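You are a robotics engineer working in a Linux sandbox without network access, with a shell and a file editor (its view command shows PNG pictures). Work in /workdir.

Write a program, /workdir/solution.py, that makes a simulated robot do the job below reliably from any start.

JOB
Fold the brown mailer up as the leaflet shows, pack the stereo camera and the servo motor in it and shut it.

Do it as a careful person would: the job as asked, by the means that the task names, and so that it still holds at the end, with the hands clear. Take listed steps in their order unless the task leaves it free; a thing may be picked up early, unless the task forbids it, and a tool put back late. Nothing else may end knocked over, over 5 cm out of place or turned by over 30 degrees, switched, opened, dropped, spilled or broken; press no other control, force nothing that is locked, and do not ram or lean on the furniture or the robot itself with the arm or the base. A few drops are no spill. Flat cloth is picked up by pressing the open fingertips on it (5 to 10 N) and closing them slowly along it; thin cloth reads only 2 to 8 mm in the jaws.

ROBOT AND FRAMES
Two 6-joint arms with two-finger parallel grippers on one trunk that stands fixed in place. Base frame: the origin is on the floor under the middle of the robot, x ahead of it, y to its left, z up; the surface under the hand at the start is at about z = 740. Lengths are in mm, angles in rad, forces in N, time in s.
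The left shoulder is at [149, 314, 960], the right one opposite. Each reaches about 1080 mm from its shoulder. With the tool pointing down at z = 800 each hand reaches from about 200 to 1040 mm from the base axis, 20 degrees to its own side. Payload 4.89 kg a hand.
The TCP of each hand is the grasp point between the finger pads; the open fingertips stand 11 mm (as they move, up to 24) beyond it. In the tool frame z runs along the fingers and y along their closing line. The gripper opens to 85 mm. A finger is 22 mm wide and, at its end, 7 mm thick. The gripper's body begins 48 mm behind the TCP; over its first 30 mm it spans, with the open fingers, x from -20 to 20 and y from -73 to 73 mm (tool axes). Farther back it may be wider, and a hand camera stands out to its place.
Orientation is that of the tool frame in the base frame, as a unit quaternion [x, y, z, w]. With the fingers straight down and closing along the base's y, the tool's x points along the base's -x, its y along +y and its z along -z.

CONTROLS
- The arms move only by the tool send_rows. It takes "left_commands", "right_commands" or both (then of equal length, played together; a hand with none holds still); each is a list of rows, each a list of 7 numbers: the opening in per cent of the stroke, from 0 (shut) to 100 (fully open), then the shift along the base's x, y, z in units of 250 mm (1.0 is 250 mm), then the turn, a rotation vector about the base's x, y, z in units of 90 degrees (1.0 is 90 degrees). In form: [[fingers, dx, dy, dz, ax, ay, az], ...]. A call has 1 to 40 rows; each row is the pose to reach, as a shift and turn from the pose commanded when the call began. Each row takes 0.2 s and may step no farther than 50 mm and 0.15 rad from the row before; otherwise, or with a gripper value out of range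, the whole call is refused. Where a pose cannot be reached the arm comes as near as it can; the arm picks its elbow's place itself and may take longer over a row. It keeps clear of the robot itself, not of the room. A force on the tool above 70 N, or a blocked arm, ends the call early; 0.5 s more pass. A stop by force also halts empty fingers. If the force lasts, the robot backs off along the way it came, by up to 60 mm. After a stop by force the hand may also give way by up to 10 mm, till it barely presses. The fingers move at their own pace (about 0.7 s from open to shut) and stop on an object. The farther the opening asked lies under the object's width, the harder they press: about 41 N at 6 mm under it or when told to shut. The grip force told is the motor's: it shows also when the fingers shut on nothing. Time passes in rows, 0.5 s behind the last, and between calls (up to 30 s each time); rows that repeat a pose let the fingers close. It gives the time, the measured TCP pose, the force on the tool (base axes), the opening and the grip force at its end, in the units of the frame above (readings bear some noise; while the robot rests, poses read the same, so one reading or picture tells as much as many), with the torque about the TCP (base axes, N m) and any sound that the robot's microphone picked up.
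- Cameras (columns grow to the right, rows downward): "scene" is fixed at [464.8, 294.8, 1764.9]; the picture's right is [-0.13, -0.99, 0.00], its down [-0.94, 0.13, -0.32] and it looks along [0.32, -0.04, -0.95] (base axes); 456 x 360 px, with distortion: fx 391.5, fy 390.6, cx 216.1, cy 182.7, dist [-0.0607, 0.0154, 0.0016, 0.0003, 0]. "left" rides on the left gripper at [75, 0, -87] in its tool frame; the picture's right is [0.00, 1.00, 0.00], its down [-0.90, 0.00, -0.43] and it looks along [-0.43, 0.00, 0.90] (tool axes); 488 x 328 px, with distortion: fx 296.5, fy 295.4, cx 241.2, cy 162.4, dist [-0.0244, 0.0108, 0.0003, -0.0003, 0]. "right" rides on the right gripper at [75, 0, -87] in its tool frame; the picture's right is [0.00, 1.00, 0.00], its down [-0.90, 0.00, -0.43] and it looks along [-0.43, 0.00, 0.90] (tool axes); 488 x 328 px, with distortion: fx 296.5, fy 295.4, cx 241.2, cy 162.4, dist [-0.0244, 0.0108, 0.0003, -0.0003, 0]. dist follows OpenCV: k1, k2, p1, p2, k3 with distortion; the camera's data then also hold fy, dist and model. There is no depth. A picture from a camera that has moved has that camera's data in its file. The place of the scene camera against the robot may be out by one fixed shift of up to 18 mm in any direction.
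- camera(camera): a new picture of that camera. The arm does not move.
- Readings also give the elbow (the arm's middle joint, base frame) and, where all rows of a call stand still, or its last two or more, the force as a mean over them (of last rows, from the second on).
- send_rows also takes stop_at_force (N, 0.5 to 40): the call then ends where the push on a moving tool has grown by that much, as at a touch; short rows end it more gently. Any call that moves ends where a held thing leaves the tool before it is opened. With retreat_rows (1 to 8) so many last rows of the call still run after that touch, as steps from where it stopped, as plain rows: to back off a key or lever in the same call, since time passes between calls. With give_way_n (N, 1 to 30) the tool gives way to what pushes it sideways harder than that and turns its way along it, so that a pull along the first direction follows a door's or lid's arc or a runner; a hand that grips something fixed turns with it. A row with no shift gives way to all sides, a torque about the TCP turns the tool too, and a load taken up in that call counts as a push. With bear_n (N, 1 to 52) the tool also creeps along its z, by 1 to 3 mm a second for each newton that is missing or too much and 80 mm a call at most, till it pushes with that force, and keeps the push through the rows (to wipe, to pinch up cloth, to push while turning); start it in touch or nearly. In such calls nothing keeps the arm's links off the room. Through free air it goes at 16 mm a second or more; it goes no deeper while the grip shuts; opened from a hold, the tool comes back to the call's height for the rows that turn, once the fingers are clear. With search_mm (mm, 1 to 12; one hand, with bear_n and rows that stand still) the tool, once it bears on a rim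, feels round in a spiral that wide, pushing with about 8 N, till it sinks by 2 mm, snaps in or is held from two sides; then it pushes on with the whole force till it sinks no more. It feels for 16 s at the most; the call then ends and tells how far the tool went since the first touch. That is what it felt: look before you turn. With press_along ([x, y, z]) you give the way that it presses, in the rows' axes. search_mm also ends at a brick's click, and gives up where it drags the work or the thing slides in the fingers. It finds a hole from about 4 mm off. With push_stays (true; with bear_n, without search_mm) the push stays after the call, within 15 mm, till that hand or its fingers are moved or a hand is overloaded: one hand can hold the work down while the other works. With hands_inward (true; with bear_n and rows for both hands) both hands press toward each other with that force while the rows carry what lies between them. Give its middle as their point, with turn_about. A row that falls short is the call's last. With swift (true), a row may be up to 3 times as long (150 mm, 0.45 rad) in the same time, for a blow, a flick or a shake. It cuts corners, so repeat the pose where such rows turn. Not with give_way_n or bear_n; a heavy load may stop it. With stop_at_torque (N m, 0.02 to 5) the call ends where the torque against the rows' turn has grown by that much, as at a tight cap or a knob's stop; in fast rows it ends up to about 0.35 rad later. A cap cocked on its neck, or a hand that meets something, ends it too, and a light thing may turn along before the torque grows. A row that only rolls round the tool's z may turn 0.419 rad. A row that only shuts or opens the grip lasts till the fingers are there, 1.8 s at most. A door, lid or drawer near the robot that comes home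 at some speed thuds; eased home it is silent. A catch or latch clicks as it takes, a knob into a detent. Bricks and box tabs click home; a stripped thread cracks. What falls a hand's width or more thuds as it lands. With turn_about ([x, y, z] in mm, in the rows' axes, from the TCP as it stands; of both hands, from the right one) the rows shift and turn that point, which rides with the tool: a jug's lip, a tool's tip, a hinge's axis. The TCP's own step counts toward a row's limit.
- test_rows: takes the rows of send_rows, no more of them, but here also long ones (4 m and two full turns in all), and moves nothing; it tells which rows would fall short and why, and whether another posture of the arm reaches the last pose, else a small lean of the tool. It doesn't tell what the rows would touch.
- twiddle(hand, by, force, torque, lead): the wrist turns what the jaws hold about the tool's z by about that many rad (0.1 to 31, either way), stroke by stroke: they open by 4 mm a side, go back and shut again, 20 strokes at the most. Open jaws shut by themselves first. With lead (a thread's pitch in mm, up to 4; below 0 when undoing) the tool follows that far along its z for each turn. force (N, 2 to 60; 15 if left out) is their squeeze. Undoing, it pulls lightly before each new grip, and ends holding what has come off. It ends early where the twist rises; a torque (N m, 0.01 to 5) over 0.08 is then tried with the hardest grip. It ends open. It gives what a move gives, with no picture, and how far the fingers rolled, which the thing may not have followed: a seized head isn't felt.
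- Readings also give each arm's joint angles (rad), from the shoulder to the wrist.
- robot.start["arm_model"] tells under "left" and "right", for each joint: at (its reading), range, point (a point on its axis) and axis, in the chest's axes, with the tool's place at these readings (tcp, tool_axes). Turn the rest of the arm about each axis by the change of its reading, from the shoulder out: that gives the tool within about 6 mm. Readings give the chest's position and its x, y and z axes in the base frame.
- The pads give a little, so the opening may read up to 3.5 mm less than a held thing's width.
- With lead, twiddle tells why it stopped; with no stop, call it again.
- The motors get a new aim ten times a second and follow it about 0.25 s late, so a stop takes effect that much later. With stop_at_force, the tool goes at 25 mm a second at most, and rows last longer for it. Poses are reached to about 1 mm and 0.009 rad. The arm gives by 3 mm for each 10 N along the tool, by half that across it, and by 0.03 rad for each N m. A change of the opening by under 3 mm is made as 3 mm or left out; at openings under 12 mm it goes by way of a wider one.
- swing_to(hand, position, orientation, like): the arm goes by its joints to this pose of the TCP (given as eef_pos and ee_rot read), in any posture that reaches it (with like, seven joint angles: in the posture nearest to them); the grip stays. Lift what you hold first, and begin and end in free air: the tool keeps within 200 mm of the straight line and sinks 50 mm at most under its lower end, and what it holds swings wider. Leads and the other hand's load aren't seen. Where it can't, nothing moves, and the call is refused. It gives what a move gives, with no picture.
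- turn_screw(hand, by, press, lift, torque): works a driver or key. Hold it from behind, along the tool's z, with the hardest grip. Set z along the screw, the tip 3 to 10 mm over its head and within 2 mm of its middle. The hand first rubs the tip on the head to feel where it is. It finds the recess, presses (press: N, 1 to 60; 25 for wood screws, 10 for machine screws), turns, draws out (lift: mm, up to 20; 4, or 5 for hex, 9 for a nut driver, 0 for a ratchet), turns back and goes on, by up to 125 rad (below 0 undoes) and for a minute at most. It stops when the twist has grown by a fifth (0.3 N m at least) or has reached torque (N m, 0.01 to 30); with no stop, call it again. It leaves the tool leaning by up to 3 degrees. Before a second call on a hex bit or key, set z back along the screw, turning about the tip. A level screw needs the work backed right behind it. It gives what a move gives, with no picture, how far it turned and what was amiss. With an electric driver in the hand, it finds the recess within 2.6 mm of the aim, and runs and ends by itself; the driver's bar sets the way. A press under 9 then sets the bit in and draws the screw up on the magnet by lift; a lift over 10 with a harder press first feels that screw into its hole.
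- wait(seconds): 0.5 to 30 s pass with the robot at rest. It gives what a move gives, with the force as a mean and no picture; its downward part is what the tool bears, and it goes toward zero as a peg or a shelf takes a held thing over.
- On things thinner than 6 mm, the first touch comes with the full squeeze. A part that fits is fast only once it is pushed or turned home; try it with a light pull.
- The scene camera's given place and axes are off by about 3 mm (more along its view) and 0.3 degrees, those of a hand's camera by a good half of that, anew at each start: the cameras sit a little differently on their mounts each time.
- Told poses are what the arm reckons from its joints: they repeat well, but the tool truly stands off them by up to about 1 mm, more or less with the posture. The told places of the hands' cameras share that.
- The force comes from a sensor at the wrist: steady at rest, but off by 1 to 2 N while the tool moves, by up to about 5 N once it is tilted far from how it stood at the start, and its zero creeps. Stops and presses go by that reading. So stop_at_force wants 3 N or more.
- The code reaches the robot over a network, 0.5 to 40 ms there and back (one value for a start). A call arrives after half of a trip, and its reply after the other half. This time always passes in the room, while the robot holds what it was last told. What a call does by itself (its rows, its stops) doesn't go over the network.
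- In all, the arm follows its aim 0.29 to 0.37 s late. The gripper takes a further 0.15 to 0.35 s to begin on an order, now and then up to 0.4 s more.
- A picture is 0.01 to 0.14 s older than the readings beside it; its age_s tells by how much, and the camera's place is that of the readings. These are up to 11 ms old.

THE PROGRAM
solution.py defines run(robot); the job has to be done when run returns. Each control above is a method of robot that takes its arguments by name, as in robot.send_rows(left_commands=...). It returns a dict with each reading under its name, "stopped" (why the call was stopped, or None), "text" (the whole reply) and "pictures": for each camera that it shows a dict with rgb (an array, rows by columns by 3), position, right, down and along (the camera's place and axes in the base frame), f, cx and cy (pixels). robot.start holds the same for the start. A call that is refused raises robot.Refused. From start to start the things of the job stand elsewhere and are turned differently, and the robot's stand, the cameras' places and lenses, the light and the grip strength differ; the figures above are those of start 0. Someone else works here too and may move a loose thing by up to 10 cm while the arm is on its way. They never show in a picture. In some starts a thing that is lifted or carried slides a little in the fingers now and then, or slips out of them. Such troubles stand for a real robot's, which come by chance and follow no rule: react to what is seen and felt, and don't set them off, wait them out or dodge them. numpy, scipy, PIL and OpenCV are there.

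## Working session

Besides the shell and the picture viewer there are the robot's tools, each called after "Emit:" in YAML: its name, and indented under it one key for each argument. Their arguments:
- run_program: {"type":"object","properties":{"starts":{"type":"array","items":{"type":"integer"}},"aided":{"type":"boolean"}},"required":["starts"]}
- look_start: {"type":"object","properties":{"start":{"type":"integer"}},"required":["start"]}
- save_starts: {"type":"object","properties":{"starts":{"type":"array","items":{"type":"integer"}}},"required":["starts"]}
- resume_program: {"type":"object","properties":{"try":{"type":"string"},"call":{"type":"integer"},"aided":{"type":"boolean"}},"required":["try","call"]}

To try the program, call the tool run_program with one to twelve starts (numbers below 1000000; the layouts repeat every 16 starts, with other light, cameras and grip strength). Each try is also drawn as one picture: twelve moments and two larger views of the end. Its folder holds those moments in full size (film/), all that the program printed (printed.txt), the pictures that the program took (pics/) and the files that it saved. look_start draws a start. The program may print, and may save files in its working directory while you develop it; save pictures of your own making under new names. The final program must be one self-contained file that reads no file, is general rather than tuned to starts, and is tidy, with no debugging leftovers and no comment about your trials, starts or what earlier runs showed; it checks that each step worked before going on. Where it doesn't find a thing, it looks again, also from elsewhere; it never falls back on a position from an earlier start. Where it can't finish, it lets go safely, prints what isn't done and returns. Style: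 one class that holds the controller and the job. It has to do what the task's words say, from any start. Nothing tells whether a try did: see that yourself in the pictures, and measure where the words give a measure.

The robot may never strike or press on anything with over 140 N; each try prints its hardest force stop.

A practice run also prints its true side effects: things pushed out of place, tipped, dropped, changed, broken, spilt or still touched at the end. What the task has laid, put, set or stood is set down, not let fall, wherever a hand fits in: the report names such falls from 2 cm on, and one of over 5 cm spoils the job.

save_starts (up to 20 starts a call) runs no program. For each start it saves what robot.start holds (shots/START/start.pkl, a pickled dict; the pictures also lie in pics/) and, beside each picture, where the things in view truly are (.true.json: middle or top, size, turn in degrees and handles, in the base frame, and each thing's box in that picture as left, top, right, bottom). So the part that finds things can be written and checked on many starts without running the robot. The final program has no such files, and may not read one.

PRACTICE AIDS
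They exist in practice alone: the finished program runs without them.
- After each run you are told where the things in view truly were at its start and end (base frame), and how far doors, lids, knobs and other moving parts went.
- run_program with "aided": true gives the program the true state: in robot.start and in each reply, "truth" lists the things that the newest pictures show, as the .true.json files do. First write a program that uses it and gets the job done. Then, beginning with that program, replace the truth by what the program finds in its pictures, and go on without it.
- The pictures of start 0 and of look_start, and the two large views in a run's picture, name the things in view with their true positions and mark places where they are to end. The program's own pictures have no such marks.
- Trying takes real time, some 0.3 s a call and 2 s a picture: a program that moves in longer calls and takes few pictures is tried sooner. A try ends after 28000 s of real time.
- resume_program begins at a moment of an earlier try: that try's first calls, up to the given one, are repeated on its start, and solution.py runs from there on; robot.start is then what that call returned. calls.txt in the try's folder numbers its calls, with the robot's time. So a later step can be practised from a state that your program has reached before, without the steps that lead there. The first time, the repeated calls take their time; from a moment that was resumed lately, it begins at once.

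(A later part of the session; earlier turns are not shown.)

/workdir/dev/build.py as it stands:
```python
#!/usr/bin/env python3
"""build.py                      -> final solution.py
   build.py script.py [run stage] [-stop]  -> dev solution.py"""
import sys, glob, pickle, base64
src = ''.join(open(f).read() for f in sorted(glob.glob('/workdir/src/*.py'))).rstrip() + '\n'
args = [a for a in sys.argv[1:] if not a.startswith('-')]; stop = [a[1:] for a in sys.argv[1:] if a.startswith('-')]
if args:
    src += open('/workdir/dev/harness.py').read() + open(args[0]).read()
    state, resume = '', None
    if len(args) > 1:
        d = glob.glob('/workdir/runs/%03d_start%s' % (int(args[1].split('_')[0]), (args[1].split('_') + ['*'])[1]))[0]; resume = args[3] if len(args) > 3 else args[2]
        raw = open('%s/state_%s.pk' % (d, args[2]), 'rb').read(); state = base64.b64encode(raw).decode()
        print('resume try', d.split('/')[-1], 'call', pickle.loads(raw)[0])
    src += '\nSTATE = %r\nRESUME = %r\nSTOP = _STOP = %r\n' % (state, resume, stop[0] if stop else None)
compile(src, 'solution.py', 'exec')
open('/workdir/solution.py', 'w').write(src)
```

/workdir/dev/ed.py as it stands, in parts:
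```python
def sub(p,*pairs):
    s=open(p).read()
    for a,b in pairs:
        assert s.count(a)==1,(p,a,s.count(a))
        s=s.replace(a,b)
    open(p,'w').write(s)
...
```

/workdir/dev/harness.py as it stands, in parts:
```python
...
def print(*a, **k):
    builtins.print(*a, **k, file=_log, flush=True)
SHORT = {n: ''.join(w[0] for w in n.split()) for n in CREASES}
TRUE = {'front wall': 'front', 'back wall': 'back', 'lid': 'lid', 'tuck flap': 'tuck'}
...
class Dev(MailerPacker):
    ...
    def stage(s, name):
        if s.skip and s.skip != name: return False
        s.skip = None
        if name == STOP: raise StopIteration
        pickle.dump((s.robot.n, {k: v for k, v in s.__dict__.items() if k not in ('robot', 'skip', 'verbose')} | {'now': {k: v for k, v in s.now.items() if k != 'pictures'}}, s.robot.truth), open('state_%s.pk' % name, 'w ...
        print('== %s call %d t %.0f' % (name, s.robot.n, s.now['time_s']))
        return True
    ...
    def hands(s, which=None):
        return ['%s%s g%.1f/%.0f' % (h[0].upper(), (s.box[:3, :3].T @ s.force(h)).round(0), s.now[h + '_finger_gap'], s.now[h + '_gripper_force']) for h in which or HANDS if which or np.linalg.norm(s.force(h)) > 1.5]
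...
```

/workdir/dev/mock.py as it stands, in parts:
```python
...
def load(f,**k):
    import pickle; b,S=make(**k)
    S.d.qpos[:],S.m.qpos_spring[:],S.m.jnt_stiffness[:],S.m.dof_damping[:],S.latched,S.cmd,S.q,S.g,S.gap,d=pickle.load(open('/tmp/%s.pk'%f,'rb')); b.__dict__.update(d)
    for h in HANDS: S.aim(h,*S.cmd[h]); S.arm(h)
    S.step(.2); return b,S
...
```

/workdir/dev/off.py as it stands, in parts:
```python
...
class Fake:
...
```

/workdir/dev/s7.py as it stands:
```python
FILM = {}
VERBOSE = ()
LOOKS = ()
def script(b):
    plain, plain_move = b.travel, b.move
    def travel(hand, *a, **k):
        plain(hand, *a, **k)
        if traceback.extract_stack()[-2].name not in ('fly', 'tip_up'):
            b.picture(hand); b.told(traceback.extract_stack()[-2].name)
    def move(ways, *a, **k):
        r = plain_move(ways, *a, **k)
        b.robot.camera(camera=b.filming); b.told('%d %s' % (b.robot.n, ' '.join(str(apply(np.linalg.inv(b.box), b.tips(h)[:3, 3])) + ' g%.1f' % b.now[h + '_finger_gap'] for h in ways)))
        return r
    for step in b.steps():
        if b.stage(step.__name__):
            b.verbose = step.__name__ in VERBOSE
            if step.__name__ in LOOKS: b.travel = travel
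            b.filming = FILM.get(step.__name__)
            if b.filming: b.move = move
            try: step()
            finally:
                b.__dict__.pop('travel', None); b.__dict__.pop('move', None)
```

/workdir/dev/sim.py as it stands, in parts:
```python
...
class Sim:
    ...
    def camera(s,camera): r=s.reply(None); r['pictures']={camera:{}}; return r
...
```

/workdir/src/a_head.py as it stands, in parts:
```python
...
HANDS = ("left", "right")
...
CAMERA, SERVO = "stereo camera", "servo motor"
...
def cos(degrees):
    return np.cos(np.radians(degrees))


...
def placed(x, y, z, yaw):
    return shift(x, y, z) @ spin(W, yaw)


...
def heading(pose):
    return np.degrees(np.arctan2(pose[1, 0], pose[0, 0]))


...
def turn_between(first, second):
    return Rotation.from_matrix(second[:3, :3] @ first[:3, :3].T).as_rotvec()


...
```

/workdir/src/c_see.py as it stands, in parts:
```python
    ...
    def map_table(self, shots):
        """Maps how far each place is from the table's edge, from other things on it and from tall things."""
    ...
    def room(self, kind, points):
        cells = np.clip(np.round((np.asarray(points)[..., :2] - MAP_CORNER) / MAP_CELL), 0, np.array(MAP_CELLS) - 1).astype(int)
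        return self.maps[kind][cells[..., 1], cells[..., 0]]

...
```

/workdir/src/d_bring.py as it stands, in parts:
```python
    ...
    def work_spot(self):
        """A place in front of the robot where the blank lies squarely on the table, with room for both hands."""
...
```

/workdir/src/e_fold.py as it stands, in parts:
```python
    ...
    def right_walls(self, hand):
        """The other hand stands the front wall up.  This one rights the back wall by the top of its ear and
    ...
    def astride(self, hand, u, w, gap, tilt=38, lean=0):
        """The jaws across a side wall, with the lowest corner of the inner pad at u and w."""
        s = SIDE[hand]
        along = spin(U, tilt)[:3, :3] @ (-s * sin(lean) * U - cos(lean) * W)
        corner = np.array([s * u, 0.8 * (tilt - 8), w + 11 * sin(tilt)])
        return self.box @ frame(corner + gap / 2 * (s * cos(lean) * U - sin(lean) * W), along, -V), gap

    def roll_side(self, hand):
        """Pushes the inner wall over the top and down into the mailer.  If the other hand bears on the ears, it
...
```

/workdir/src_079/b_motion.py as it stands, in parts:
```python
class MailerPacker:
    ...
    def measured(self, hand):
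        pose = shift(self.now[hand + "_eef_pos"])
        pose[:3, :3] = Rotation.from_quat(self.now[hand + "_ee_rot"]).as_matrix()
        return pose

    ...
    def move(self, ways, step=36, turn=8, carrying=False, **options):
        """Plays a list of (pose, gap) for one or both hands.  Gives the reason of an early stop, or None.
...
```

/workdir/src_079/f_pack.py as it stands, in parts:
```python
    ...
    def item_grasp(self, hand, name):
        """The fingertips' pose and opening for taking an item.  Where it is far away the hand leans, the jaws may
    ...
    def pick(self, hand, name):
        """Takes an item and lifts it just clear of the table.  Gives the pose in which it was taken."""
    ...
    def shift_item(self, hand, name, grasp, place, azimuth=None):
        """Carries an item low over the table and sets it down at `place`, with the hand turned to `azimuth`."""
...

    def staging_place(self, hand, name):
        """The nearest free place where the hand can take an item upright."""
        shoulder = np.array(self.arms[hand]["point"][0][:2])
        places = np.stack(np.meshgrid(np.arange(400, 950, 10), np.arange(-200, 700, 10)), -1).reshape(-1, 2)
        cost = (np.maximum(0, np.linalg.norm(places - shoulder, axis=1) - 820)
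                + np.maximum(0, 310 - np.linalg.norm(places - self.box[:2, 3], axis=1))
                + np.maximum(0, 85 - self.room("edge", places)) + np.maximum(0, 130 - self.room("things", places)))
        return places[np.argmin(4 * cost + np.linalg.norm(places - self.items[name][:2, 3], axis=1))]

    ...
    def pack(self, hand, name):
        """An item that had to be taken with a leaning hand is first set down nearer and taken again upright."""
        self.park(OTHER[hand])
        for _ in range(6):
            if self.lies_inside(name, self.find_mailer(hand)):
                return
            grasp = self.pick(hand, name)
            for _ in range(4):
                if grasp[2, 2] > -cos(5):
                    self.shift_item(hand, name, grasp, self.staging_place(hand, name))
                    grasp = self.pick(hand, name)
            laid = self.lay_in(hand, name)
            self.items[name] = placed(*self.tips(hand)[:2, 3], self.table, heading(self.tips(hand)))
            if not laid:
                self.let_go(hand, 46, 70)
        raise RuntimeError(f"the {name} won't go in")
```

View /workdir/pics/m.png

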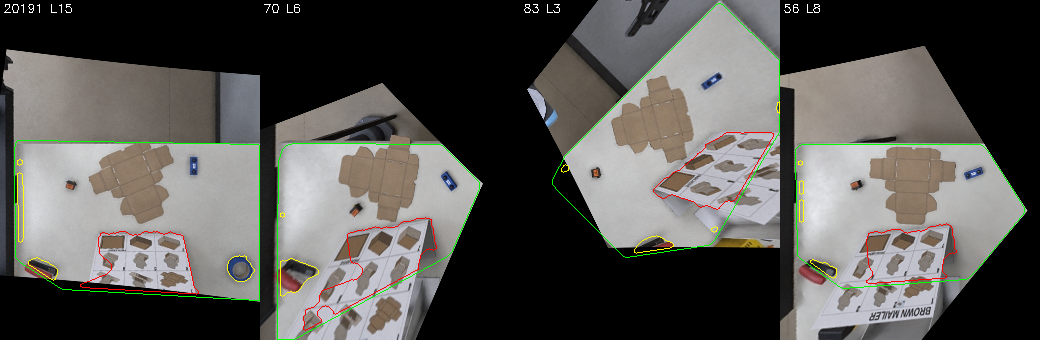

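```bash
cd /workdir && cat > dev/v_up.py <<'EOF'
exec(open('/workdir/dev/off.py').read())
from multiprocessing import Pool
def one(a):
    n,hand,name=a
    st,shots=pickle.load(open('/workdir/dev/plans/%d.pk'%n,'rb')); b=MailerPacker.__new__(MailerPacker); b.__dict__.update(st); b.now=Fake(n%16).start
    b.maps={}; b.map_table([{**s,'rgb':s['rgb'].astype(np.float32)} for s in shots])
    out='%d %s %s spot %s\n      '%(n,hand,name,b.work_spot()[:2,3]); xs=range(200,1000,60); out+=' '.join('%3d'%x for x in xs)+'\n'
    for y in range(420,-301,-60):
        out+='%5d '%y
        for x in xs:
            if b.room('edge',np.array([x,y]))<10 or b.room('things',np.array([x,y]))<30: out+='    '; continue
            s=''
            for yaw in (0,60,120):
                b.items[name]=placed(x,y,740,yaw)
                try: g,_=b.item_grasp(hand,name); l=np.degrees(np.arccos(-g[2,2])); s+='.' if l<5 else str(int(l//10))
                except RuntimeError: s+='X'
            out+=s+' '
        out+='\n'
    return out
for o in Pool(2).imap(one,[(20191,'left',CAMERA),(20191,'right',SERVO),(20048,'left',CAMERA),(20048,'right',SERVO)]): print(o,flush=True)
EOF
time python3 dev/v_up.py
```

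```text
20191 left stereo camera spot [420.   0.]
      200 260 320 380 440 500 560 620 680 740 800 860 920 980
  420                                                         
  360                                                         
  300                                                         
  240 242 121 ... ... ... ... ... ... ... ... ... ... ... 121 
  180     1.1 ... ... ... ... ... ... ... ... ... ... ... 121 
  120     ... ... ... ... ... ... ... ... ... ... ... 111 222 
   60     ... ... ... ... ... ... ... ... ... ... ... 121 222 
    0     ... ... ... ... ... ... ... ... ... ... 111 121 253 
  -60     ... ... ... ... ... ... ... ... ... ... 121 222 5X5 
 -120     ... ... ... ... ... 11. 211 211 111 211 222 353 4X4 
 -180     ... ... ... ... ... 122                             
 -240     ... ... ... ... ... 122                             
 -300 ...         ... ... ... 122                             

20191 right servo motor spot [420.   0.]
      200 260 320 380 440 500 560 620 680 740 800 860 920 980
  420                                                         
  360                                                         
  300                                                         
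  240 11. ... ... ... ... ... ... ... 111 112 222 43X XXX XXX 
  180     ... ... ... ... ... ... ... ... 111 111 223 54X XXX 
  120     ... ... ... ... ... ... ... ... ... 111 212 325 5XX 
   60     ... ... ... ... ... ... .11 .1. ..1 ... 111 223 43X 
    0     ... ... ... ... ... .11 222 322 512 .12 .12 212 525 
  -60     ... ... ... ... ... ... 132 333 523 514 5.3 514 525 
 -120     ... ... ... ... ... .11 253 355 535 555 525 515 515 
 -180     11. ... ... ... ... 132                             
 -240     213 1.. ... ... ... 123                             
 -300 335         ... ... ... 112                             

20048 left stereo camera spot [515.   5.]
      200 260 320 380 440 500 560 620 680 740 800 860 920 980
  420                                 ... ... ... ... ... 111 
  360                             ... ... ... ... ... ... 111 
  300                         ... ... ... ... ... ... ... 111 
  240                     ... ... ... ... ... ... ... ... 121 
  180                 ... ... ... ... ... ... ... ... ... 121 
  120             ... ... ... ... ... ... ... ... .1. 211     
   60         ... ... ... ... ... ... ... ... ... 121         
    0         ... ... ... ... ... ... ... ... .1.             
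  -60             ... ... ... ... ... ... ... ..1 212         
 -120                 ... ... ... ... ... ... 111 221 353     
 -180                     ... ... ... ... 111 121 232 5X4 XXX 
 -240                         ... ... 111 121 232 4X4 XX4 XXX 
 -300                             111 231             XXX XXX 

20048 right servo motor spot [515.   5.]
      200 260 320 380 440 500 560 620 680 740 800 860 920 980
  420                                 534 XXX XXX XXX XXX XXX 
  360                             213 224 334 XXX XXX XXX XXX 
  300                         ... 111 113 222 434 XXX XXX XXX 
  240                     ... ... ... 111 112 223 43X XXX XXX 
  180                 ... ... ... ... ... 111 112 223 54X XXX 
  120             ... ... ... ... ... ... ... 111 212 325     
   60         ... ... ... ... ... ... ... ... ... 121         
    0         ... ... ... ... ... ... ... ... .11             
  -60             ... ... ... ... ... ... ... ..1 213         
 -120                 ... ... ... ... ... ... ... ..1 211     
 -180                     ... ... ... ... ... ... ... ... 112 
 -240                         ... ... ... ... ... ... ... 111 
 -300                             ... ...             ... 111 

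real	2m37.659s
user	4m15.030s
sys	0m0.086s
```

```bash
cd /workdir && python3 - <<'EOF'
exec(open('/workdir/dev/ed.py').read())
sub('src/f_pack.py',('''            grasp = self.pick(hand, name)
            for _ in range(4):
                if grasp[2, 2] > -cos(5):
                    self.shift_item(hand, name, grasp, self.staging_place(hand, name))
                    grasp = self.pick(hand, name)
''','''            for reach in range(820, 700, -25):
                grasp = self.pick(hand, name)
                if grasp[2, 2] < -cos(5):
                    break
                self.shift_item(hand, name, grasp, self.staging_place(hand, name, reach))
            else:
                raise RuntimeError(f"the {name} can't be taken upright")
'''),('def staging_place(self, hand, name):','def staging_place(self, hand, name, reach):'),('axis=1) - 820)','axis=1) - reach)'),
('"""The nearest free place where the hand can take an item upright."""','"""The nearest free place within `reach` of the shoulder, where the hand can take an item upright."""'))
EOF
cat > dev/v_stage.py <<'EOF'
exec(open('/workdir/dev/off.py').read())
from multiprocessing import Pool
import os
def one(n):
    st,shots=pickle.load(open('/workdir/dev/plans/%d.pk'%n,'rb')); b=MailerPacker.__new__(MailerPacker); b.__dict__.update(st); b.now=Fake(n%16).start
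    b.maps={}; b.map_table([{**s,'rgb':s['rgb'].astype(np.float32)} for s in shots]); b.box=b.work_spot()
    if CAMERA not in b.items: return '%d no camera'%n
    out='%d L%d'%(n,n%16); hand,name='left',CAMERA
    for reach in range(820,700,-25):
        g,_=b.item_grasp(hand,name); l=np.degrees(np.arccos(-g[2,2])); out+=' (%.0f,%.0f) %.0f'%(*b.items[name][:2,3],l)
        if l<5: break
        p=b.staging_place(hand,name,reach); b.items[name]=placed(*p,740,heading(g))
    return out
ns=sorted((int(os.path.basename(f)[:-3]) for f in glob.glob('/workdir/dev/plans/*.pk')),key=lambda n:(n%16,n))
print(Fake(0).start['arm_model']['left']['point'][0])
print(' | '.join(Pool(2).map(one,ns)))
EOF
time python3 dev/v_stage.py
```

```text
[60.0, 420.0, 0.0]
32 L0 (983,435) 14 (880,430) 0 | 48 L0 (982,434) 14 (880,430) 0 | 20048 L0 (982,434) 14 (880,430) 0 | 17 L1 (957,530) 14 (880,440) 0 | 33 L1 (956,531) 14 (880,450) 0 | 9009 L1 (956,530) 14 (880,450) 0 | 20097 L1 (956,529) 14 (880,450) 0 | 18 L2 (956,545) 14 (880,440) 0 | 34 L2 (957,545) 14 (880,440) 0 | 2002 L2 (956,545) 14 (880,450) 0 | 20114 L2 (955,544) 14 (880,450) 0 | 19 L3 (1045,583) 30 (870,550) 0 | 35 L3 (1046,585) 30 (870,550) 0 | 51 L3 (1045,585) 30 (870,550) 0 | 67 L3 (1046,584) 30 (870,550) 0 | 83 L3 (1042,583) 30 (870,550) 0 | 99 L3 (1046,584) 30 (870,550) 0 | 1315 L3 (1045,585) 30 (870,550) 0 | 20035 L3 (1045,585) 30 (870,550) 0 | 36 L4 (1024,137) 37 (840,170) 0 | 52 L4 (1026,136) 37 (840,170) 0 | 4004 L4 (1025,135) 30 (840,170) 0 | 20132 L4 (1024,137) 37 (840,170) 0 | 21 L5 (1061,538) 37 (880,440) 0 | 37 L5 (1060,536) 37 (880,440) 0 | 1413 L5 (1059,538) 37 (880,440) 0 | 38 L6 (1044,101) 37 (840,170) 0 | 54 L6 (1045,97) 44 (840,170) 0 | 70 L6 (1045,99) 51 (840,170) 0 | 86 L6 (1044,100) 51 (840,170) 0 | 102 L6 (1045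,97) 51 (840,170) 0 | 6006 L6 (1044,99) 51 (840,170) 0 | 20006 L6 (1046,100) 44 (840,170) 0 | 23 L7 (986,606) 14 (870,510) 0 | 39 L7 (983,608) 14 (870,510) 0 | 55 L7 (984,607) 14 (870,510) 0 | 20071 L7 (984,606) 14 (870,500) 0 | 40 L8 (1067,135) 51 (840,170) 0 | 56 L8 (1067,134) 51 (840,170) 0 | 8008 L8 (1068,134) 51 (840,170) 0 | 20152 L8 (1067,135) 51 (840,170) 0 | 25 L9 (985,553) 22 (870,540) 0 | 41 L9 (983,554) 22 (870,540) 0 | 1001 L9 (981,554) 22 (870,540) 0 | 26 L10 (1014,416) 30 (880,420) 0 | 42 L10 (1015,415) 30 (880,420) 0 | 1210 L10 (1015,415) 30 (880,420) 0 | 43 L11 (968,-100) 44 (770,10) 0 | 3003 L11 (967,-101) 44 (770,10) 0 | 20171 L11 (969,-99) 44 (770,10) 0 | 28 L12 (1026,19) 51 (810,90) 0 | 44 L12 (1026,19) 51 (810,90) 0 | 20092 L12 (1025,19) 51 (810,90) 0 | 29 L13 (1095,339) 51 (880,380) 0 | 45 L13 (1096,340) 51 (880,380) 0 | 5005 L13 (1095,340) 51 (880,380) 0 | 30 L14 (1038,102) 37 (840,170) 0 | 46 L14 (1040,102) 37 (840,170) 0 | 62 L14 (1038,102) 37 (840,170) 0 | 78 L14 (1038,102) 37 (840,170) 0 | 94 L14 (1037,105) 37 (840,170) 0 | 20030 L14 (1040,102) 37 (840,170) 0 | 31 L15 (1063,167) 51 (840,170) 0 | 47 L15 (1063,168) 51 (840,170) 0 | 7007 L15 (1062,168) 44 (840,170) 0 | 20191 L15 (1063,168) 51 (850,200) 0
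real	0m29.937s
user	0m56.736s
sys	0m0.465s
```

View /workdir/runs/082_start20152/film.png

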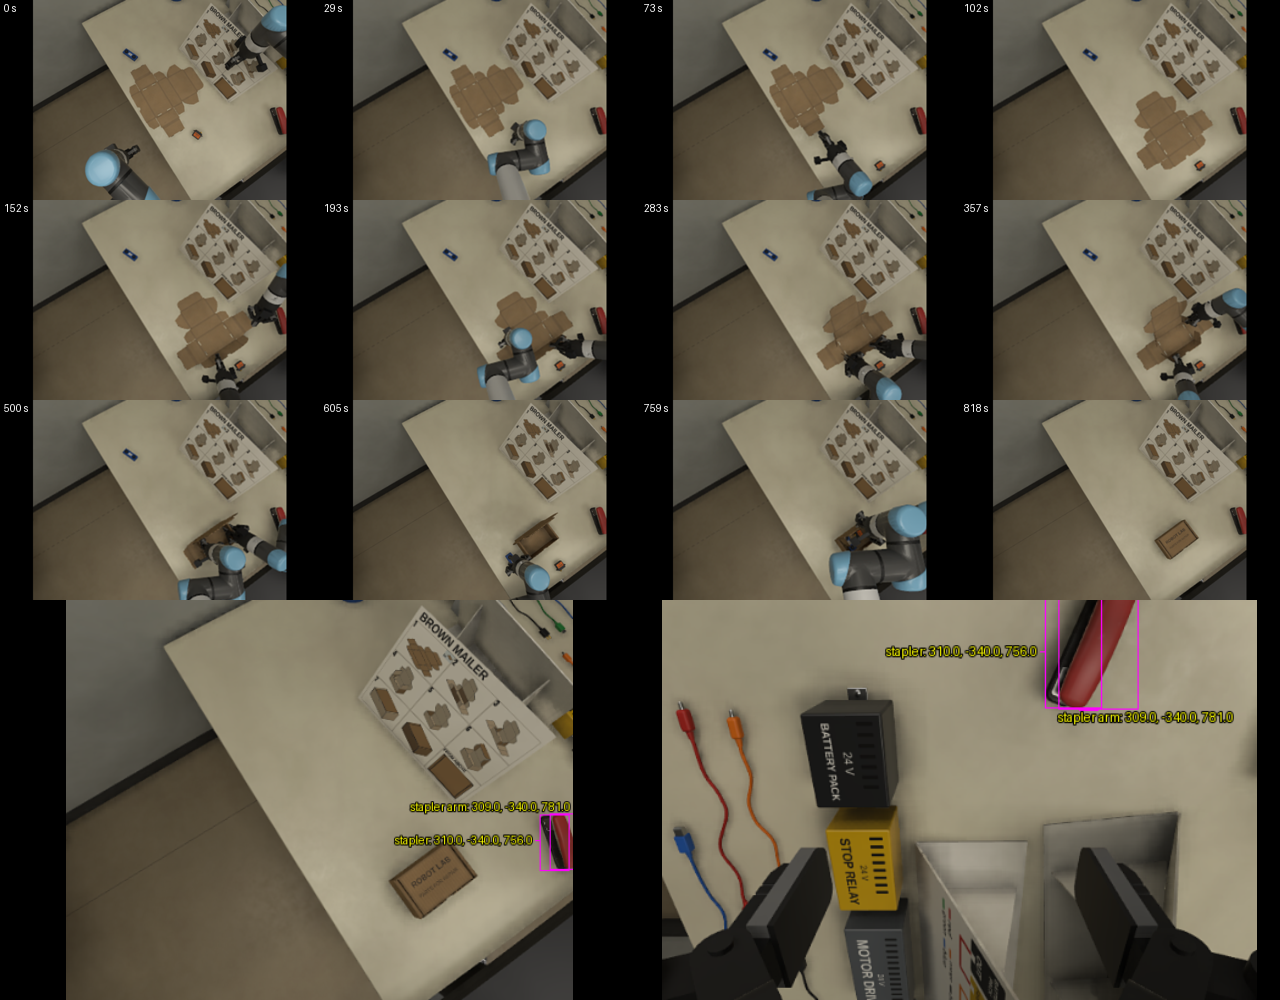

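```bash
cd /workdir && sed 's/^VERBOSE = ()/VERBOSE = ("lock_right_wall", "lock_left_wall")/' dev/s7.py > dev/s12.py && python3 dev/build.py dev/s12.py -fold_wings
```

```text
(no output)
```

Emit:
run_program:
  starts: [20152,20191,20097,20006]
  aided: true

```text
start 20152: the program ran to its end; ended at 659 s after 270 calls; force stops 0; side effects: none; picture: runs/083_start20152/film.png
truly, at the start (base frame, mm): brown mailer middle [763.0, 148.0, 741.0], turned 178.0 degrees; stereo camera middle [1068.0, 134.0, 750.0], turned 20.0 degrees; brown mailer inside top [763.0, 144.0, 743.0], turned 178.0 degrees; servo motor middle [489.0, 71.0, 749.0], turned -160.0 degrees; mailer leaflet middle [751.0, -245.0, 873.0], turned -174.0 degrees; brown mailer tuck flap middle [753.0, -95.0, 741.0], turned to -0.0 degrees (shut 90.0, open 0.0); brown mailer right lid wing middle [658.0, -14.0, 741.0], turned to 0.0 degrees (shut 90.0, open 0.0); brown mailer right front ear middle [658.0, 234.0, 741.0], turned to -0.0 degrees (shut 90.0, open 0.0); brown mailer lid middle [756.0, -17.0, 741.0], turned to -0.0 degrees (shut 90.0, open 0.0); wiring chart middle [790.0, -466.0, 880.0], turned 0.0 degrees; brown mailer left lid wing middle [855.0, -22.0, 741.0], turned to 0.0 degrees (shut 90.0, open 0.0); brown mailer front wall middle [766.0, 231.0, 741.0], turned to 0.0 degrees (shut 90.0, open 0.0); brown mailer right inner wall middle [580.0, 155.0, 741.0], turned to 0.0 degrees (shut 90.0, open 0.0); brown mailer right wall top middle [612.0, 154.0, 741.0], turned to 0.0 degrees (shut 90.0, open 0.0); brown mailer right back ear middle [651.0, 70.0, 741.0], turned to 0.0 degrees (shut 90.0, open 0.0); brown mailer right outer wall middle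 [645.0, 153.0, 741.0], turned to -0.0 degrees (shut 90.0, open 0.0)
truly, at the end (base frame, mm): brown mailer middle [418.0, 10.0, 741.0], turned -88.0 degrees; stereo camera middle [420.0, 46.0, 753.0], turned 1.0 degrees; brown mailer inside top [422.0, 10.0, 743.0], turned -88.0 degrees; servo motor middle [427.0, -20.0, 752.0], turned 0.0 degrees; brown mailer tuck flap middle [477.0, 12.0, 931.0], turned to -0.0 degrees (shut 90.0, open 0.0); brown mailer lid middle [475.0, 12.0, 853.0], turned to -0.8 degrees (shut 90.0, open 0.0); brown mailer right lid wing middle [477.0, -87.0, 853.0], turned to 0.1 degrees (shut 90.0, open 0.0); brown mailer left lid wing middle [472.0, 110.0, 853.0], turned to -0.8 degrees (shut 90.0, open 0.0); brown mailer right wall top middle [421.0, -75.0, 801.0], turned to 77.9 degrees (shut 90.0, open 0.0); brown mailer left wall top middle [416.0, 96.0, 800.0], turned to 92.1 degrees (shut 90.0, open 0.0); brown mailer front wall middle [364.0, 9.0, 771.0], turned to 89.1 degrees (shut 90.0, open 0.0); brown mailer right inner wall middle [420.0, -71.0, 773.0], turned to 101.2 degrees (shut 90.0, open 0.0); brown mailer right outer wall middle [421.0, -78.0, 771.0], turned to 89.6 degrees (shut 90.0, open 0.0); brown mailer back wall middle [473.0, 12.0, 771.0], turned to 89.0 degrees (shut 90.0, open 0.0); brown mailer left inner wall middle [416.0, 92.0, 771.0], turned to 87.2 degrees (shut 90.0, open 0.0); brown mailer left outer wall middle [416.0, 99.0, 771.0], turned to 89.5 degrees (shut 90.0, open 0.0)
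truly, parts that move: brown mailer tuck flap turns from 90 (shut) to 0 (open) degrees: -0 at the start, -0 to -0 on the way, -0 at the end; brown mailer right lid wing turns from 90 (shut) to 0 (open) degrees: 0 at the start, 0 to 0.1 on the way, 0.1 at the end; brown mailer right front ear turns from 90 (shut) to 0 (open) degrees: -0 at the start, -0 to 139 on the way, 89.5 at the end; brown mailer lid turns from 90 (shut) to 0 (open) degrees: -0 at the start, -7.7 to 0.2 on the way, -0.8 at the end; brown mailer left lid wing turns from 90 (shut) to 0 (open) degrees: 0 at the start, -0.9 to 0.6 on the way, -0.8 at the end; brown mailer front wall turns from 90 (shut) to 0 (open) degrees: 0 at the start, 0 to 123 on the way, 89.1 at the end; brown mailer right inner wall turns from 90 (shut) to 0 (open) degrees: 0 at the start, 0 to 138 on the way, 101.2 at the end; brown mailer right wall top turns from 90 (shut) to 0 (open) degrees: 0 at the start, -2.3 to 79.5 on the way, 77.9 at the end

start 20191: the program ran to its end; ended at 652 s after 273 calls; force stops 0; side effects: none; picture: runs/083_start20191/film.png
truly, at the start (base frame, mm): brown mailer middle [753.0, 150.0, 741.0], turned -158.0 degrees; stereo camera middle [1064.0, 169.0, 750.0], turned 90.0 degrees; brown mailer inside top [755.0, 146.0, 743.0], turned -158.0 degrees; servo motor middle [456.0, 78.0, 749.0], turned -19.0 degrees; brown mailer right front ear middle [621.0, 184.0, 741.0], turned to -0.0 degrees (shut 90.0, open 0.0); brown mailer front wall middle [721.0, 227.0, 741.0], turned to 0.0 degrees (shut 90.0, open 0.0); mailer leaflet middle [800.0, -266.0, 873.0], turned 180.0 degrees; brown mailer right lid wing middle [725.0, -41.0, 741.0], turned to 0.0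 degrees (shut 90.0, open 0.0); brown mailer right back ear middle [684.0, 32.0, 741.0], turned to 0.0 degrees (shut 90.0, open 0.0); brown mailer right outer wall middle [644.0, 105.0, 741.0], turned to -0.0 degrees (shut 90.0, open 0.0); brown mailer left front ear middle [822.0, 267.0, 741.0], turned to -0.0 degrees (shut 90.0, open 0.0); brown mailer right inner wall middle [584.0, 80.0, 741.0], turned to 0.0 degrees (shut 90.0, open 0.0); brown mailer right wall top middle [613.0, 92.0, 741.0], turned to 0.0 degrees (shut 90.0, open 0.0); brown mailer lid middle [816.0, -3.0, 741.0], turned to -0.0 degrees (shut 90.0, open 0.0); brown mailer tuck flap middle [846.0, -76.0, 741.0], turned to -0.0 degrees (shut 90.0, open 0.0); brown mailer left outer wall middle [862.0, 195.0, 741.0], turned to -0.0 degrees (shut 90.0, open 0.0)
truly, at the end (base frame, mm): brown mailer middle [417.0, 0.0, 741.0], turned -89.0 degrees; stereo camera middle [420.0, 33.0, 753.0], turned -180.0 degrees; brown mailer inside top [421.0, 0.0, 743.0], turned -89.0 degrees; servo motor middle [417.0, -37.0, 752.0], turned 180.0 degrees; brown mailer tuck flap middle [476.0, 1.0, 931.0], turned to -0.0 degrees (shut 90.0, open 0.0); brown mailer lid middle [474.0, 1.0, 853.0], turned to -1.0 degrees (shut 90.0, open 0.0); brown mailer right lid wing middle [477.0, -97.0, 853.0], turned to -0.7 degrees (shut 90.0, open 0.0); brown mailer left lid wing middle [472.0, 100.0, 853.0], turned to -0.9 degrees (shut 90.0, open 0.0); brown mailer right wall top middle [419.0, -86.0, 800.0], turned to 91.0 degrees (shut 90.0, open 0.0); brown mailer left wall top middle [415.0, 85.0, 800.0], turned to 91.9 degrees (shut 90.0, open 0.0); brown mailer front wall middle [364.0, -2.0, 771.0], turned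 to 90.4 degrees (shut 90.0, open 0.0); brown mailer right inner wall middle [419.0, -82.0, 771.0], turned to 88.3 degrees (shut 90.0, open 0.0); brown mailer right outer wall middle [420.0, -89.0, 771.0], turned to 89.5 degrees (shut 90.0, open 0.0); brown mailer back wall middle [472.0, 1.0, 771.0], turned to 89.2 degrees (shut 90.0, open 0.0); brown mailer left inner wall middle [415.0, 81.0, 771.0], turned to 87.4 degrees (shut 90.0, open 0.0); brown mailer left outer wall middle [415.0, 88.0, 771.0], turned to 89.5 degrees (shut 90.0, open 0.0)
truly, parts that move: brown mailer right front ear turns from 90 (shut) to 0 (open) degrees: -0 at the start, -0 to 134.2 on the way, 89.5 at the end; brown mailer front wall turns from 90 (shut) to 0 (open) degrees: 0 at the start, 0 to 123.1 on the way, 90.4 at the end; brown mailer right lid wing turns from 90 (shut) to 0 (open) degrees: 0 at the start, -0.7 to 0.1 on the way, -0.7 at the end; brown mailer right back ear turns from 90 (shut) to 0 (open) degrees: 0 at the start, 0 to 136.6 on the way, 89.5 at the end; brown mailer right outer wall turns from 90 (shut) to 0 (open) degrees: -0 at the start, -0.2 to 90.5 on the way, 89.5 at the end; brown mailer left front ear turns from 90 (shut) to 0 (open) degrees: -0 at the start, -0 to 137.1 on the way, 89.5 at the end; brown mailer right inner wall turns from 90 (shut) to 0 (open) degrees: 0 at the start, 0 to 140.9 on the way, 88.3 at the end; brown mailer right wall top turns from 90 (shut) to 0 (open) degrees: 0 at the start, -2.1 to 92.4 on the way, 91 at the end

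start 20097: the program ran to its end; ended at 671 s after 284 calls; force stops 0; side effects: none; picture: runs/083_start20097/film.png
truly, at the start (base frame, mm): brown mailer middle [800.0, 327.0, 741.0], turned -157.0 degrees; stereo camera middle [956.0, 529.0, 750.0], turned -107.0 degrees; brown mailer inside top [801.0, 323.0, 743.0], turned -157.0 degrees; servo motor middle [601.0, 146.0, 749.0], turned -146.0 degrees; brown mailer right front ear middle [668.0, 361.0, 741.0], turned to -0.0 degrees (shut 90.0, open 0.0); brown mailer front wall middle [768.0, 404.0, 741.0], turned to 0.0 degrees (shut 90.0, open 0.0); brown mailer right lid wing middle [772.0, 136.0, 741.0], turned to 0.0 degrees (shut 90.0, open 0.0); brown mailer right inner wall middle [631.0, 256.0, 741.0], turned to 0.0 degrees (shut 90.0, open 0.0); brown mailer right back ear middle [731.0, 209.0, 741.0], turned to 0.0 degrees (shut 90.0, open 0.0); brown mailer right wall top middle [660.0, 269.0, 741.0], turned to 0.0 degrees (shut 90.0, open 0.0); brown mailer right outer wall middle [691.0, 281.0, 741.0], turned to -0.0 degrees (shut 90.0, open 0.0); brown mailer left front ear middle [869.0, 444.0, 741.0], turned to -0.0 degrees (shut 90.0, open 0.0); brown mailer lid middle [863.0, 174.0, 741.0], turned to -0.0 degrees (shut 90.0, open 0.0); brown mailer tuck flap middle [893.0, 102.0, 741.0], turned to -0.0 degrees (shut 90.0, open 0.0); brown mailer back wall middle [832.0, 249.0, 741.0], turned to -0.0 degrees (shut 90.0, open 0.0); brown mailer left outer wall middle [909.0, 372.0, 741.0], turned to -0.0 degrees (shut 90.0, open 0.0)
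truly, at the end (base frame, mm): brown mailer middle [549.0, -27.0, 741.0], turned -88.0 degrees; stereo camera middle [550.0, 8.0, 753.0], turned -178.0 degrees; brown mailer inside top [553.0, -27.0, 743.0], turned -88.0 degrees; servo motor middle [560.0, -58.0, 752.0], turned 2.0 degrees; brown mailer tuck flap middle [609.0, -24.0, 931.0], turned to -0.0 degrees (shut 90.0, open 0.0); brown mailer lid middle [606.0, -24.0, 853.0], turned to -1.4 degrees (shut 90.0, open 0.0); brown mailer right lid wing middle [611.0, -123.0, 853.0], turned to -1.4 degrees (shut 90.0, open 0.0); brown mailer left lid wing middle [602.0, 74.0, 853.0], turned to -0.3 degrees (shut 90.0, open 0.0); brown mailer right wall top middle [553.0, -112.0, 801.0], turned to 90.2 degrees (shut 90.0, open 0.0); brown mailer left wall top middle [545.0, 58.0, 800.0], turned to 91.5 degrees (shut 90.0, open 0.0); brown mailer front wall middle [495.0, -29.0, 771.0], turned to 89.1 degrees (shut 90.0, open 0.0); brown mailer right inner wall middle [553.0, -108.0, 772.0], turned to 89.1 degrees (shut 90.0, open 0.0); brown mailer back wall middle [603.0, -25.0, 771.0], turned to 89.1 degrees (shut 90.0, open 0.0); brown mailer right outer wall middle [553.0, -115.0, 771.0], turned to 89.5 degrees (shut 90.0, open 0.0); brown mailer left inner wall middle [546.0, 54.0, 771.0], turned to 87.8 degrees (shut 90.0, open 0.0); brown mailer left outer wall middle [545.0, 62.0, 771.0], turned to 89.5 degrees (shut 90.0, open 0.0)
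truly, parts that move: brown mailer right front ear turns from 90 (shut) to 0 (open) degrees: -0 at the start, -0 to 136.9 on the way, 89.5 at the end; brown mailer front wall turns from 90 (shut) to 0 (open) degrees: 0 at the start, 0 to 123.3 on the way, 89.1 at the end; brown mailer right lid wing turns from 90 (shut) to 0 (open) degrees: 0 at the start, -1.5 to 0.1 on the way, -1.4 at the end; brown mailer right inner wall turns from 90 (shut) to 0 (open) degrees: 0 at the start, 0 to 139.1 on the way, 89.1 at the end; brown mailer right back ear turns from 90 (shut) to 0 (open) degrees: 0 at the start, 0 to 136.8 on the way, 89.5 at the end; brown mailer right wall top turns from 90 (shut) to 0 (open) degrees: 0 at the start, -2 to 91.6 on the way, 90.2 at the end; brown mailer right outer wall turns from 90 (shut) to 0 (open) degrees: -0 at the start, -0.2 to 90.5 on the way, 89.5 at the end; brown mailer left front ear turns from 90 (shut) to 0 (open) degrees: -0 at the start, -0 to 137.6 on the way, 89.5 at the end

start 20006: the program ran to its end; ended at 684 s after 276 calls; force stops 0; side effects: none; picture: runs/083_start20006/film.png
truly, at the start (base frame, mm): brown mailer middle [767.0, 108.0, 741.0], turned 80.0 degrees; stereo camera middle [1045.0, 99.0, 750.0], turned 126.0 degrees; brown mailer inside top [763.0, 109.0, 743.0], turned 80.0 degrees; servo motor middle [586.0, -41.0, 749.0], turned 45.0 degrees; mailer leaflet middle [757.0, -225.0, 873.0], turned -169.0 degrees; stapler arm middle [309.0, -340.0, 781.0], turned to -0.0 degrees (shut 0.0, open 9.0); brown mailer right lid wing middle [620.0, 233.0, 741.0], turned to 0.0 degrees (shut 90.0, open 0.0); brown mailer right back ear middle [705.0, 229.0, 741.0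], turned to 0.0 degrees (shut 90.0, open 0.0); brown mailer left lid wing middle [587.0, 39.0, 741.0], turned to 0.0 degrees (shut 90.0, open 0.0); brown mailer left inner wall middle [737.0, -73.0, 741.0], turned to 0.0 degrees (shut 90.0, open 0.0); stapler middle [310.0, -340.0, 756.0], turned 160.0 degrees; brown mailer left back ear middle [668.0, 15.0, 741.0], turned to 0.0 degrees (shut 90.0, open 0.0); brown mailer left wall top middle [742.0, -41.0, 741.0], turned to 0.0 degrees (shut 90.0, open 0.0); brown mailer right wall top middle [793.0, 257.0, 741.0], turned to -0.0 degrees (shut 90.0, open 0.0); brown mailer right inner wall middle [798.0, 288.0, 741.0], turned to -0.0 degrees (shut 90.0, open 0.0); brown mailer lid middle [604.0, 136.0, 741.0], turned to -0.0 degrees (shut 90.0, open 0.0)
truly, at the end (base frame, mm): brown mailer middle [421.0, 22.0, 741.0], turned -89.0 degrees; stereo camera middle [423.0, 56.0, 753.0], turned -180.0 degrees; brown mailer inside top [425.0, 22.0, 743.0], turned -89.0 degrees; servo motor middle [420.0, -14.0, 752.0], turned 179.0 degrees; brown mailer tuck flap middle [480.0, 23.0, 931.0], turned to -0.0 degrees (shut 90.0, open 0.0); brown mailer lid middle [477.0, 23.0, 853.0], turned to -0.7 degrees (shut 90.0, open 0.0); brown mailer right lid wing middle [480.0, -75.0, 853.0], turned to -1.3 degrees (shut 90.0, open 0.0); brown mailer left lid wing middle [475.0, 122.0, 853.0], turned to -1.2 degrees (shut 90.0, open 0.0); brown mailer right wall top middle [423.0, -63.0, 801.0], turned to 78.5 degrees (shut 90.0, open 0.0); brown mailer left wall top middle [419.0, 107.0, 800.0], turned to 92.1 degrees (shut 90.0, open 0.0); brown mailer front wall middle [366.0, 21.0, 771.0], turned to 89.0 degrees (shut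 90.0, open 0.0); brown mailer right inner wall middle [422.0, -60.0, 773.0], turned to 100.7 degrees (shut 90.0, open 0.0); brown mailer right outer wall middle [423.0, -67.0, 771.0], turned to 89.6 degrees (shut 90.0, open 0.0); brown mailer back wall middle [475.0, 23.0, 771.0], turned to 89.0 degrees (shut 90.0, open 0.0); brown mailer left inner wall middle [419.0, 103.0, 771.0], turned to 87.2 degrees (shut 90.0, open 0.0); brown mailer left outer wall middle [419.0, 110.0, 771.0], turned to 89.5 degrees (shut 90.0, open 0.0)
truly, parts that move: stapler arm turns from 0 (shut) to 9 (open) degrees: -0 at the start, -0 to -0 on the way, -0 at the end; brown mailer right lid wing turns from 90 (shut) to 0 (open) degrees: 0 at the start, -1.4 to 0.2 on the way, -1.3 at the end; brown mailer right back ear turns from 90 (shut) to 0 (open) degrees: 0 at the start, 0 to 133.2 on the way, 89.5 at the end; brown mailer left lid wing turns from 90 (shut) to 0 (open) degrees: 0 at the start, -1.3 to 0.6 on the way, -1.2 at the end; brown mailer left inner wall turns from 90 (shut) to 0 (open) degrees: 0 at the start, 0 to 140.4 on the way, 87.2 at the end; brown mailer left back ear turns from 90 (shut) to 0 (open) degrees: 0 at the start, -1.2 to 136.8 on the way, 89.5 at the end; brown mailer left wall top turns from 90 (shut) to 0 (open) degrees: 0 at the start, -2.4 to 93.4 on the way, 92.1 at the end; brown mailer right wall top turns from 90 (shut) to 0 (open) degrees: -0 at the start, -2.2 to 80 on the way, 78.5 at the end
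```

```bash
cd /workdir && for s in 20152 20006 20191 20097; do echo "#### $s"; sed -n '/== lock_right_wall/,/== pack_camera/p' runs/083_start$s/log.txt | sed -n '12,23p' | cut -c1-170; done
```

```text
#### 20152
   m186 [ 40.4 -55.2  21. ] R[2. 1. 2.] g25.9/0 L[-1. -1. 14.] g19.6/0
  fit187 right_walls l 0.96/74 moved [0.5 0.4 0.2] err [ 0.4  0.3 -0.3]  |rbe86
   m188 [ 73.5 -55.2  93.5] R[2. 1. 1.] g25.9/0 L[-2. -0. 14.] g19.6/0
   m189 [216.    0.  105.5] R[3. 1. 2.] g0.0/17 L[-1. -1. 14.] g19.6/0
  fit190 roll_side r 0.62/131 moved [-0.3  0.5 -0.1] err [ 0.1 -0.1 -0.4] l-2/-7 |
   m191 [73.   0.  79.2] R[ 0. -1.  2.] g38.4/0 L[-0. -1. 13.] g19.6/0
   m192 [74.5 24.  21.8] R[-0. -1. 11.] g33.1/0 L[ 1. -1. 14.] g19.6/0
   m193 [-85.9   1.8  43.9] L[-0.  1.  2.] g18.8/0 R[-1. -1. 11.] g33.1/1
   m194 [81.  24.  18.8] R[3. 0. 6.] g14.4/13 L[-1.  1.  3.] g18.8/0
   m195 [85.  24.  17.8] R[-2. -0.  4.] g9.2/19 L[0. 1. 3.] g18.8/0
   [196] heard: click, click
   m196 [85.  24.  15.8] R[1. 0. 2.] g21.1/0 L[ 0. -1.  2.] g17.6/0
#### 20006
   m203 [ 73.5 -56.7  94.7] R[-1.  1.  0.] g26.0/0 L[ 0. -1. 14.] g20.0/1
   m204 [216.    0.  105.5] R[-2.  1.  0.] g0.0/29 L[ 1. -2. 14.] g20.0/0
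  fit205 roll_side r 0.63/128 moved [ 0.4  0.4 -0.3] err [ 0.1  0.8 -0.7] f88/92 l-1/-9 |l-9
   m206 [73.   0.  79.2] R[-1.  0.  2.] g38.1/0 L[-1. -1. 14.] g20.0/0
   m207 [74.5 24.  21.8] R[-0. -0.  2.] g33.7/0 L[ 0. -2. 14.] g18.7/0
   m208 [-86.7   2.3  42.8] L[-1. -0.  4.] g18.5/0 R[ 1. -1.  1.] g34.1/1
   m209 [81.  24.  18.8] R[ 1. -1.  4.] g12.8/10 L[-1.  0.  4.] g18.5/0
   m210 [85.  24.  17.8] R[-3. -2.  5.] g9.2/28 L[0. 0. 4.] g18.5/0
   [211] heard: click, click
   m211 [85.  24.  15.8] R[ 0. -0.  0.] g20.9/0
   m212 [85.  24.  12.8] R[ 1. -1.  5.] g9.7/36
== lock_left_wall call 212 t 532
#### 20191
  fit199 right_walls l 0.96/76 moved [-0.4  0.3  0.3] err [-0.2  0.9 -0.3]  |rbe86
   m200 [ 75.1 -56.2  95.1] R[-2.  1.  1.] g26.0/0 L[ 0. -1. 15.] g20.4/1
   m201 [216.    0.  105.5] R[-3. -0.  2.] g0.0/21 L[-1. -2. 16.] g20.4/0
  fit202 roll_side r 0.72/147 moved [ 0.8 -1.7 -0.1] err [ 0.7 -0.8 -0.4] b87/91 l-2/-9 |l-9
   m203 [73.   0.  79.2] R[-2.  1.  2.] g38.0/0 L[-1. -1. 16.] g19.2/0
   m204 [74.5 24.  21.8] R[-4.  1.  4.] g33.5/1 L[ 1. -2. 16.] g19.6/0
   m205 [-86.6   3.6  45.6] L[-1. -1.  3.] g16.8/0 R[-3.  1.  2.] g33.5/1
   m206 [81.  24.  18.8] R[-2.  1.  4.] g14.4/8 L[-0. -1.  4.] g16.4/0
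   m207 [85.  24.  17.8] R[-4.  2.  4.] g9.2/24 L[ 1. -1.  4.] g16.8/0
   [208] heard: click, click
   m208 [85.  24.  15.8] R[-2.  1.  1.] g21.2/0 L[ 0. -1.  4.] g16.4/0
   m209 [85.  24.  12.8] R[-1. -0. 10.] g9.6/26 L[-0. -0.  3.] g16.4/0
#### 20097
   m198 [ 41.2 -57.5  22.1] R[-2. -1.  1.] g26.0/0 L[-2. -1. 15.] g20.4/0
  fit199 right_walls l 0.94/76 moved [ 0.2  0.2 -0.1] err [0.4 0.6 0.3]  |rbe86
   m200 [ 74.9 -57.   94.6] R[-2. -0.  1.] g26.0/0 L[-2. -1. 15.] g20.4/0
   m201 [216.   -0.  105.5] R[-3. -0.  2.] g0.0/17 L[-1. -1. 15.] g20.4/0
  fit202 roll_side r 0.64/145 moved [ 0.5 -1.7 -0.2] err [ 0.9 -1.   0.1] b87/91 l-2/-8 |
   m203 [73.   0.  79.2] R[-1.  1.  2.] g38.0/0 L[-1. -1. 15.] g20.8/0
   m204 [74.5 24.  21.8] R[-2.  1.  2.] g33.6/1 L[ 0. -1. 15.] g20.8/0
   m205 [-86.1   2.8  46.3] L[-1. -0.  4.] g18.1/0 R[-1.  0.  2.] g33.6/1
   m206 [81.  24.  18.8] R[-5.  2.  2.] g17.2/12 L[-0. -0.  5.] g17.2/0
   m207 [85.  24.  17.8] R[-2.  0.  2.] g10.5/13 L[-1. -1.  6.] g17.6/0
   [208] heard: click, click
   m208 [85.  24.  15.8] R[-2.  0. -1.] g20.8/0 L[-1. -0.  4.] g17.6/0
```

```bash
cd /workdir && python3 - <<'EOF'
import glob,pickle
out=[]
for f in sorted(glob.glob('runs/0[5-9]*/state_pack_servo.pk')):
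    n,st,tr=pickle.load(open(f,'rb'))
    out.append('%s:%s/%s'%(f.split('/')[1].replace('_start','_'),*['%.0f'%tr['brown mailer %s wall top'%h]['now'] if 'brown mailer %s wall top'%h in tr else '?' for h in ('right','left')]))
print(' '.join(out))
EOF
```

```text
055_25:91/92 055_29:90/91 055_31:90/92 064_17:90/91 064_18:91/91 064_19:90/92 064_23:90/91 064_26:92/92 064_28:91/92 064_30:91/92 068_21:90/91 069_32:91/92 069_33:92/91 069_34:90/90 069_35:90/92 069_36:92/92 069_37:91/91 069_39:91/91 069_40:92/92 069_41:91/92 069_43:92/92 069_46:92/92 075_42:92/93 075_44:91/92 075_45:91/92 075_47:91/92 075_48:91/91 075_51:90/92 075_52:92/92 075_54:91/92 075_55:91/90 075_56:92/92 075_62:91/92 075_70:91/92 083_20006:78/92 083_20097:90/92 083_20152:78/92 083_20191:91/92
```

```bash
cd /workdir && cat > dev/s13.py <<'EOF'
def script(b):
    def peek(tag):
        f = {}
        for cam in ('left', 'right'):
            b.robot.camera(camera=cam); f.update({n[13:]: t['now'] for n, t in b.robot.seen.items() if n[13:] in TRUE})
        inv = np.linalg.inv(b.box) @ b.measured('right'); aim = np.linalg.inv(b.box) @ b.aim['right']
        print('  P', tag, ' '.join('%s %.1f' % (SHORT[TRUE[k]], a) for k, a in sorted(f.items()) if k in ('right wall top', 'right inner wall', 'right outer wall', 'front wall', 'back wall', 'right front ear', 'right back ear')),
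              *b.hands(HANDS), 'off', (inv - aim)[:3, 3], np.degrees(turn_between(aim, inv)))
    b.stage('lock_right_wall')
    hand = 'right'
    b.right_walls('left'); b.roll_side(hand); peek('rolled')
    b.move({hand: [b.astride(hand, 85, 11, 0)] * 5}); peek('squeezed')
    b.move({hand: [b.astride(hand, 81.5, 11, 7)] * 4}); peek('eased')
    for w in (3, -3, -7, -10, -13, -16, -19):
        b.move({hand: [b.astride(hand, 81.5, w, 7)] * 3}, step=2.5); peek('w %d' % w)
    b.move({hand: [b.astride(hand, 74.5, -19, 21)] * 4}); peek('opened')
    b.move({hand: [b.astride(hand, 74.5, 9, 21)] * 2}, step=2.5); peek('up')
EOF
python3 dev/build.py dev/s13.py 083_20152 lock_right_wall
```

```text
resume try 083_start20152 call 175
```

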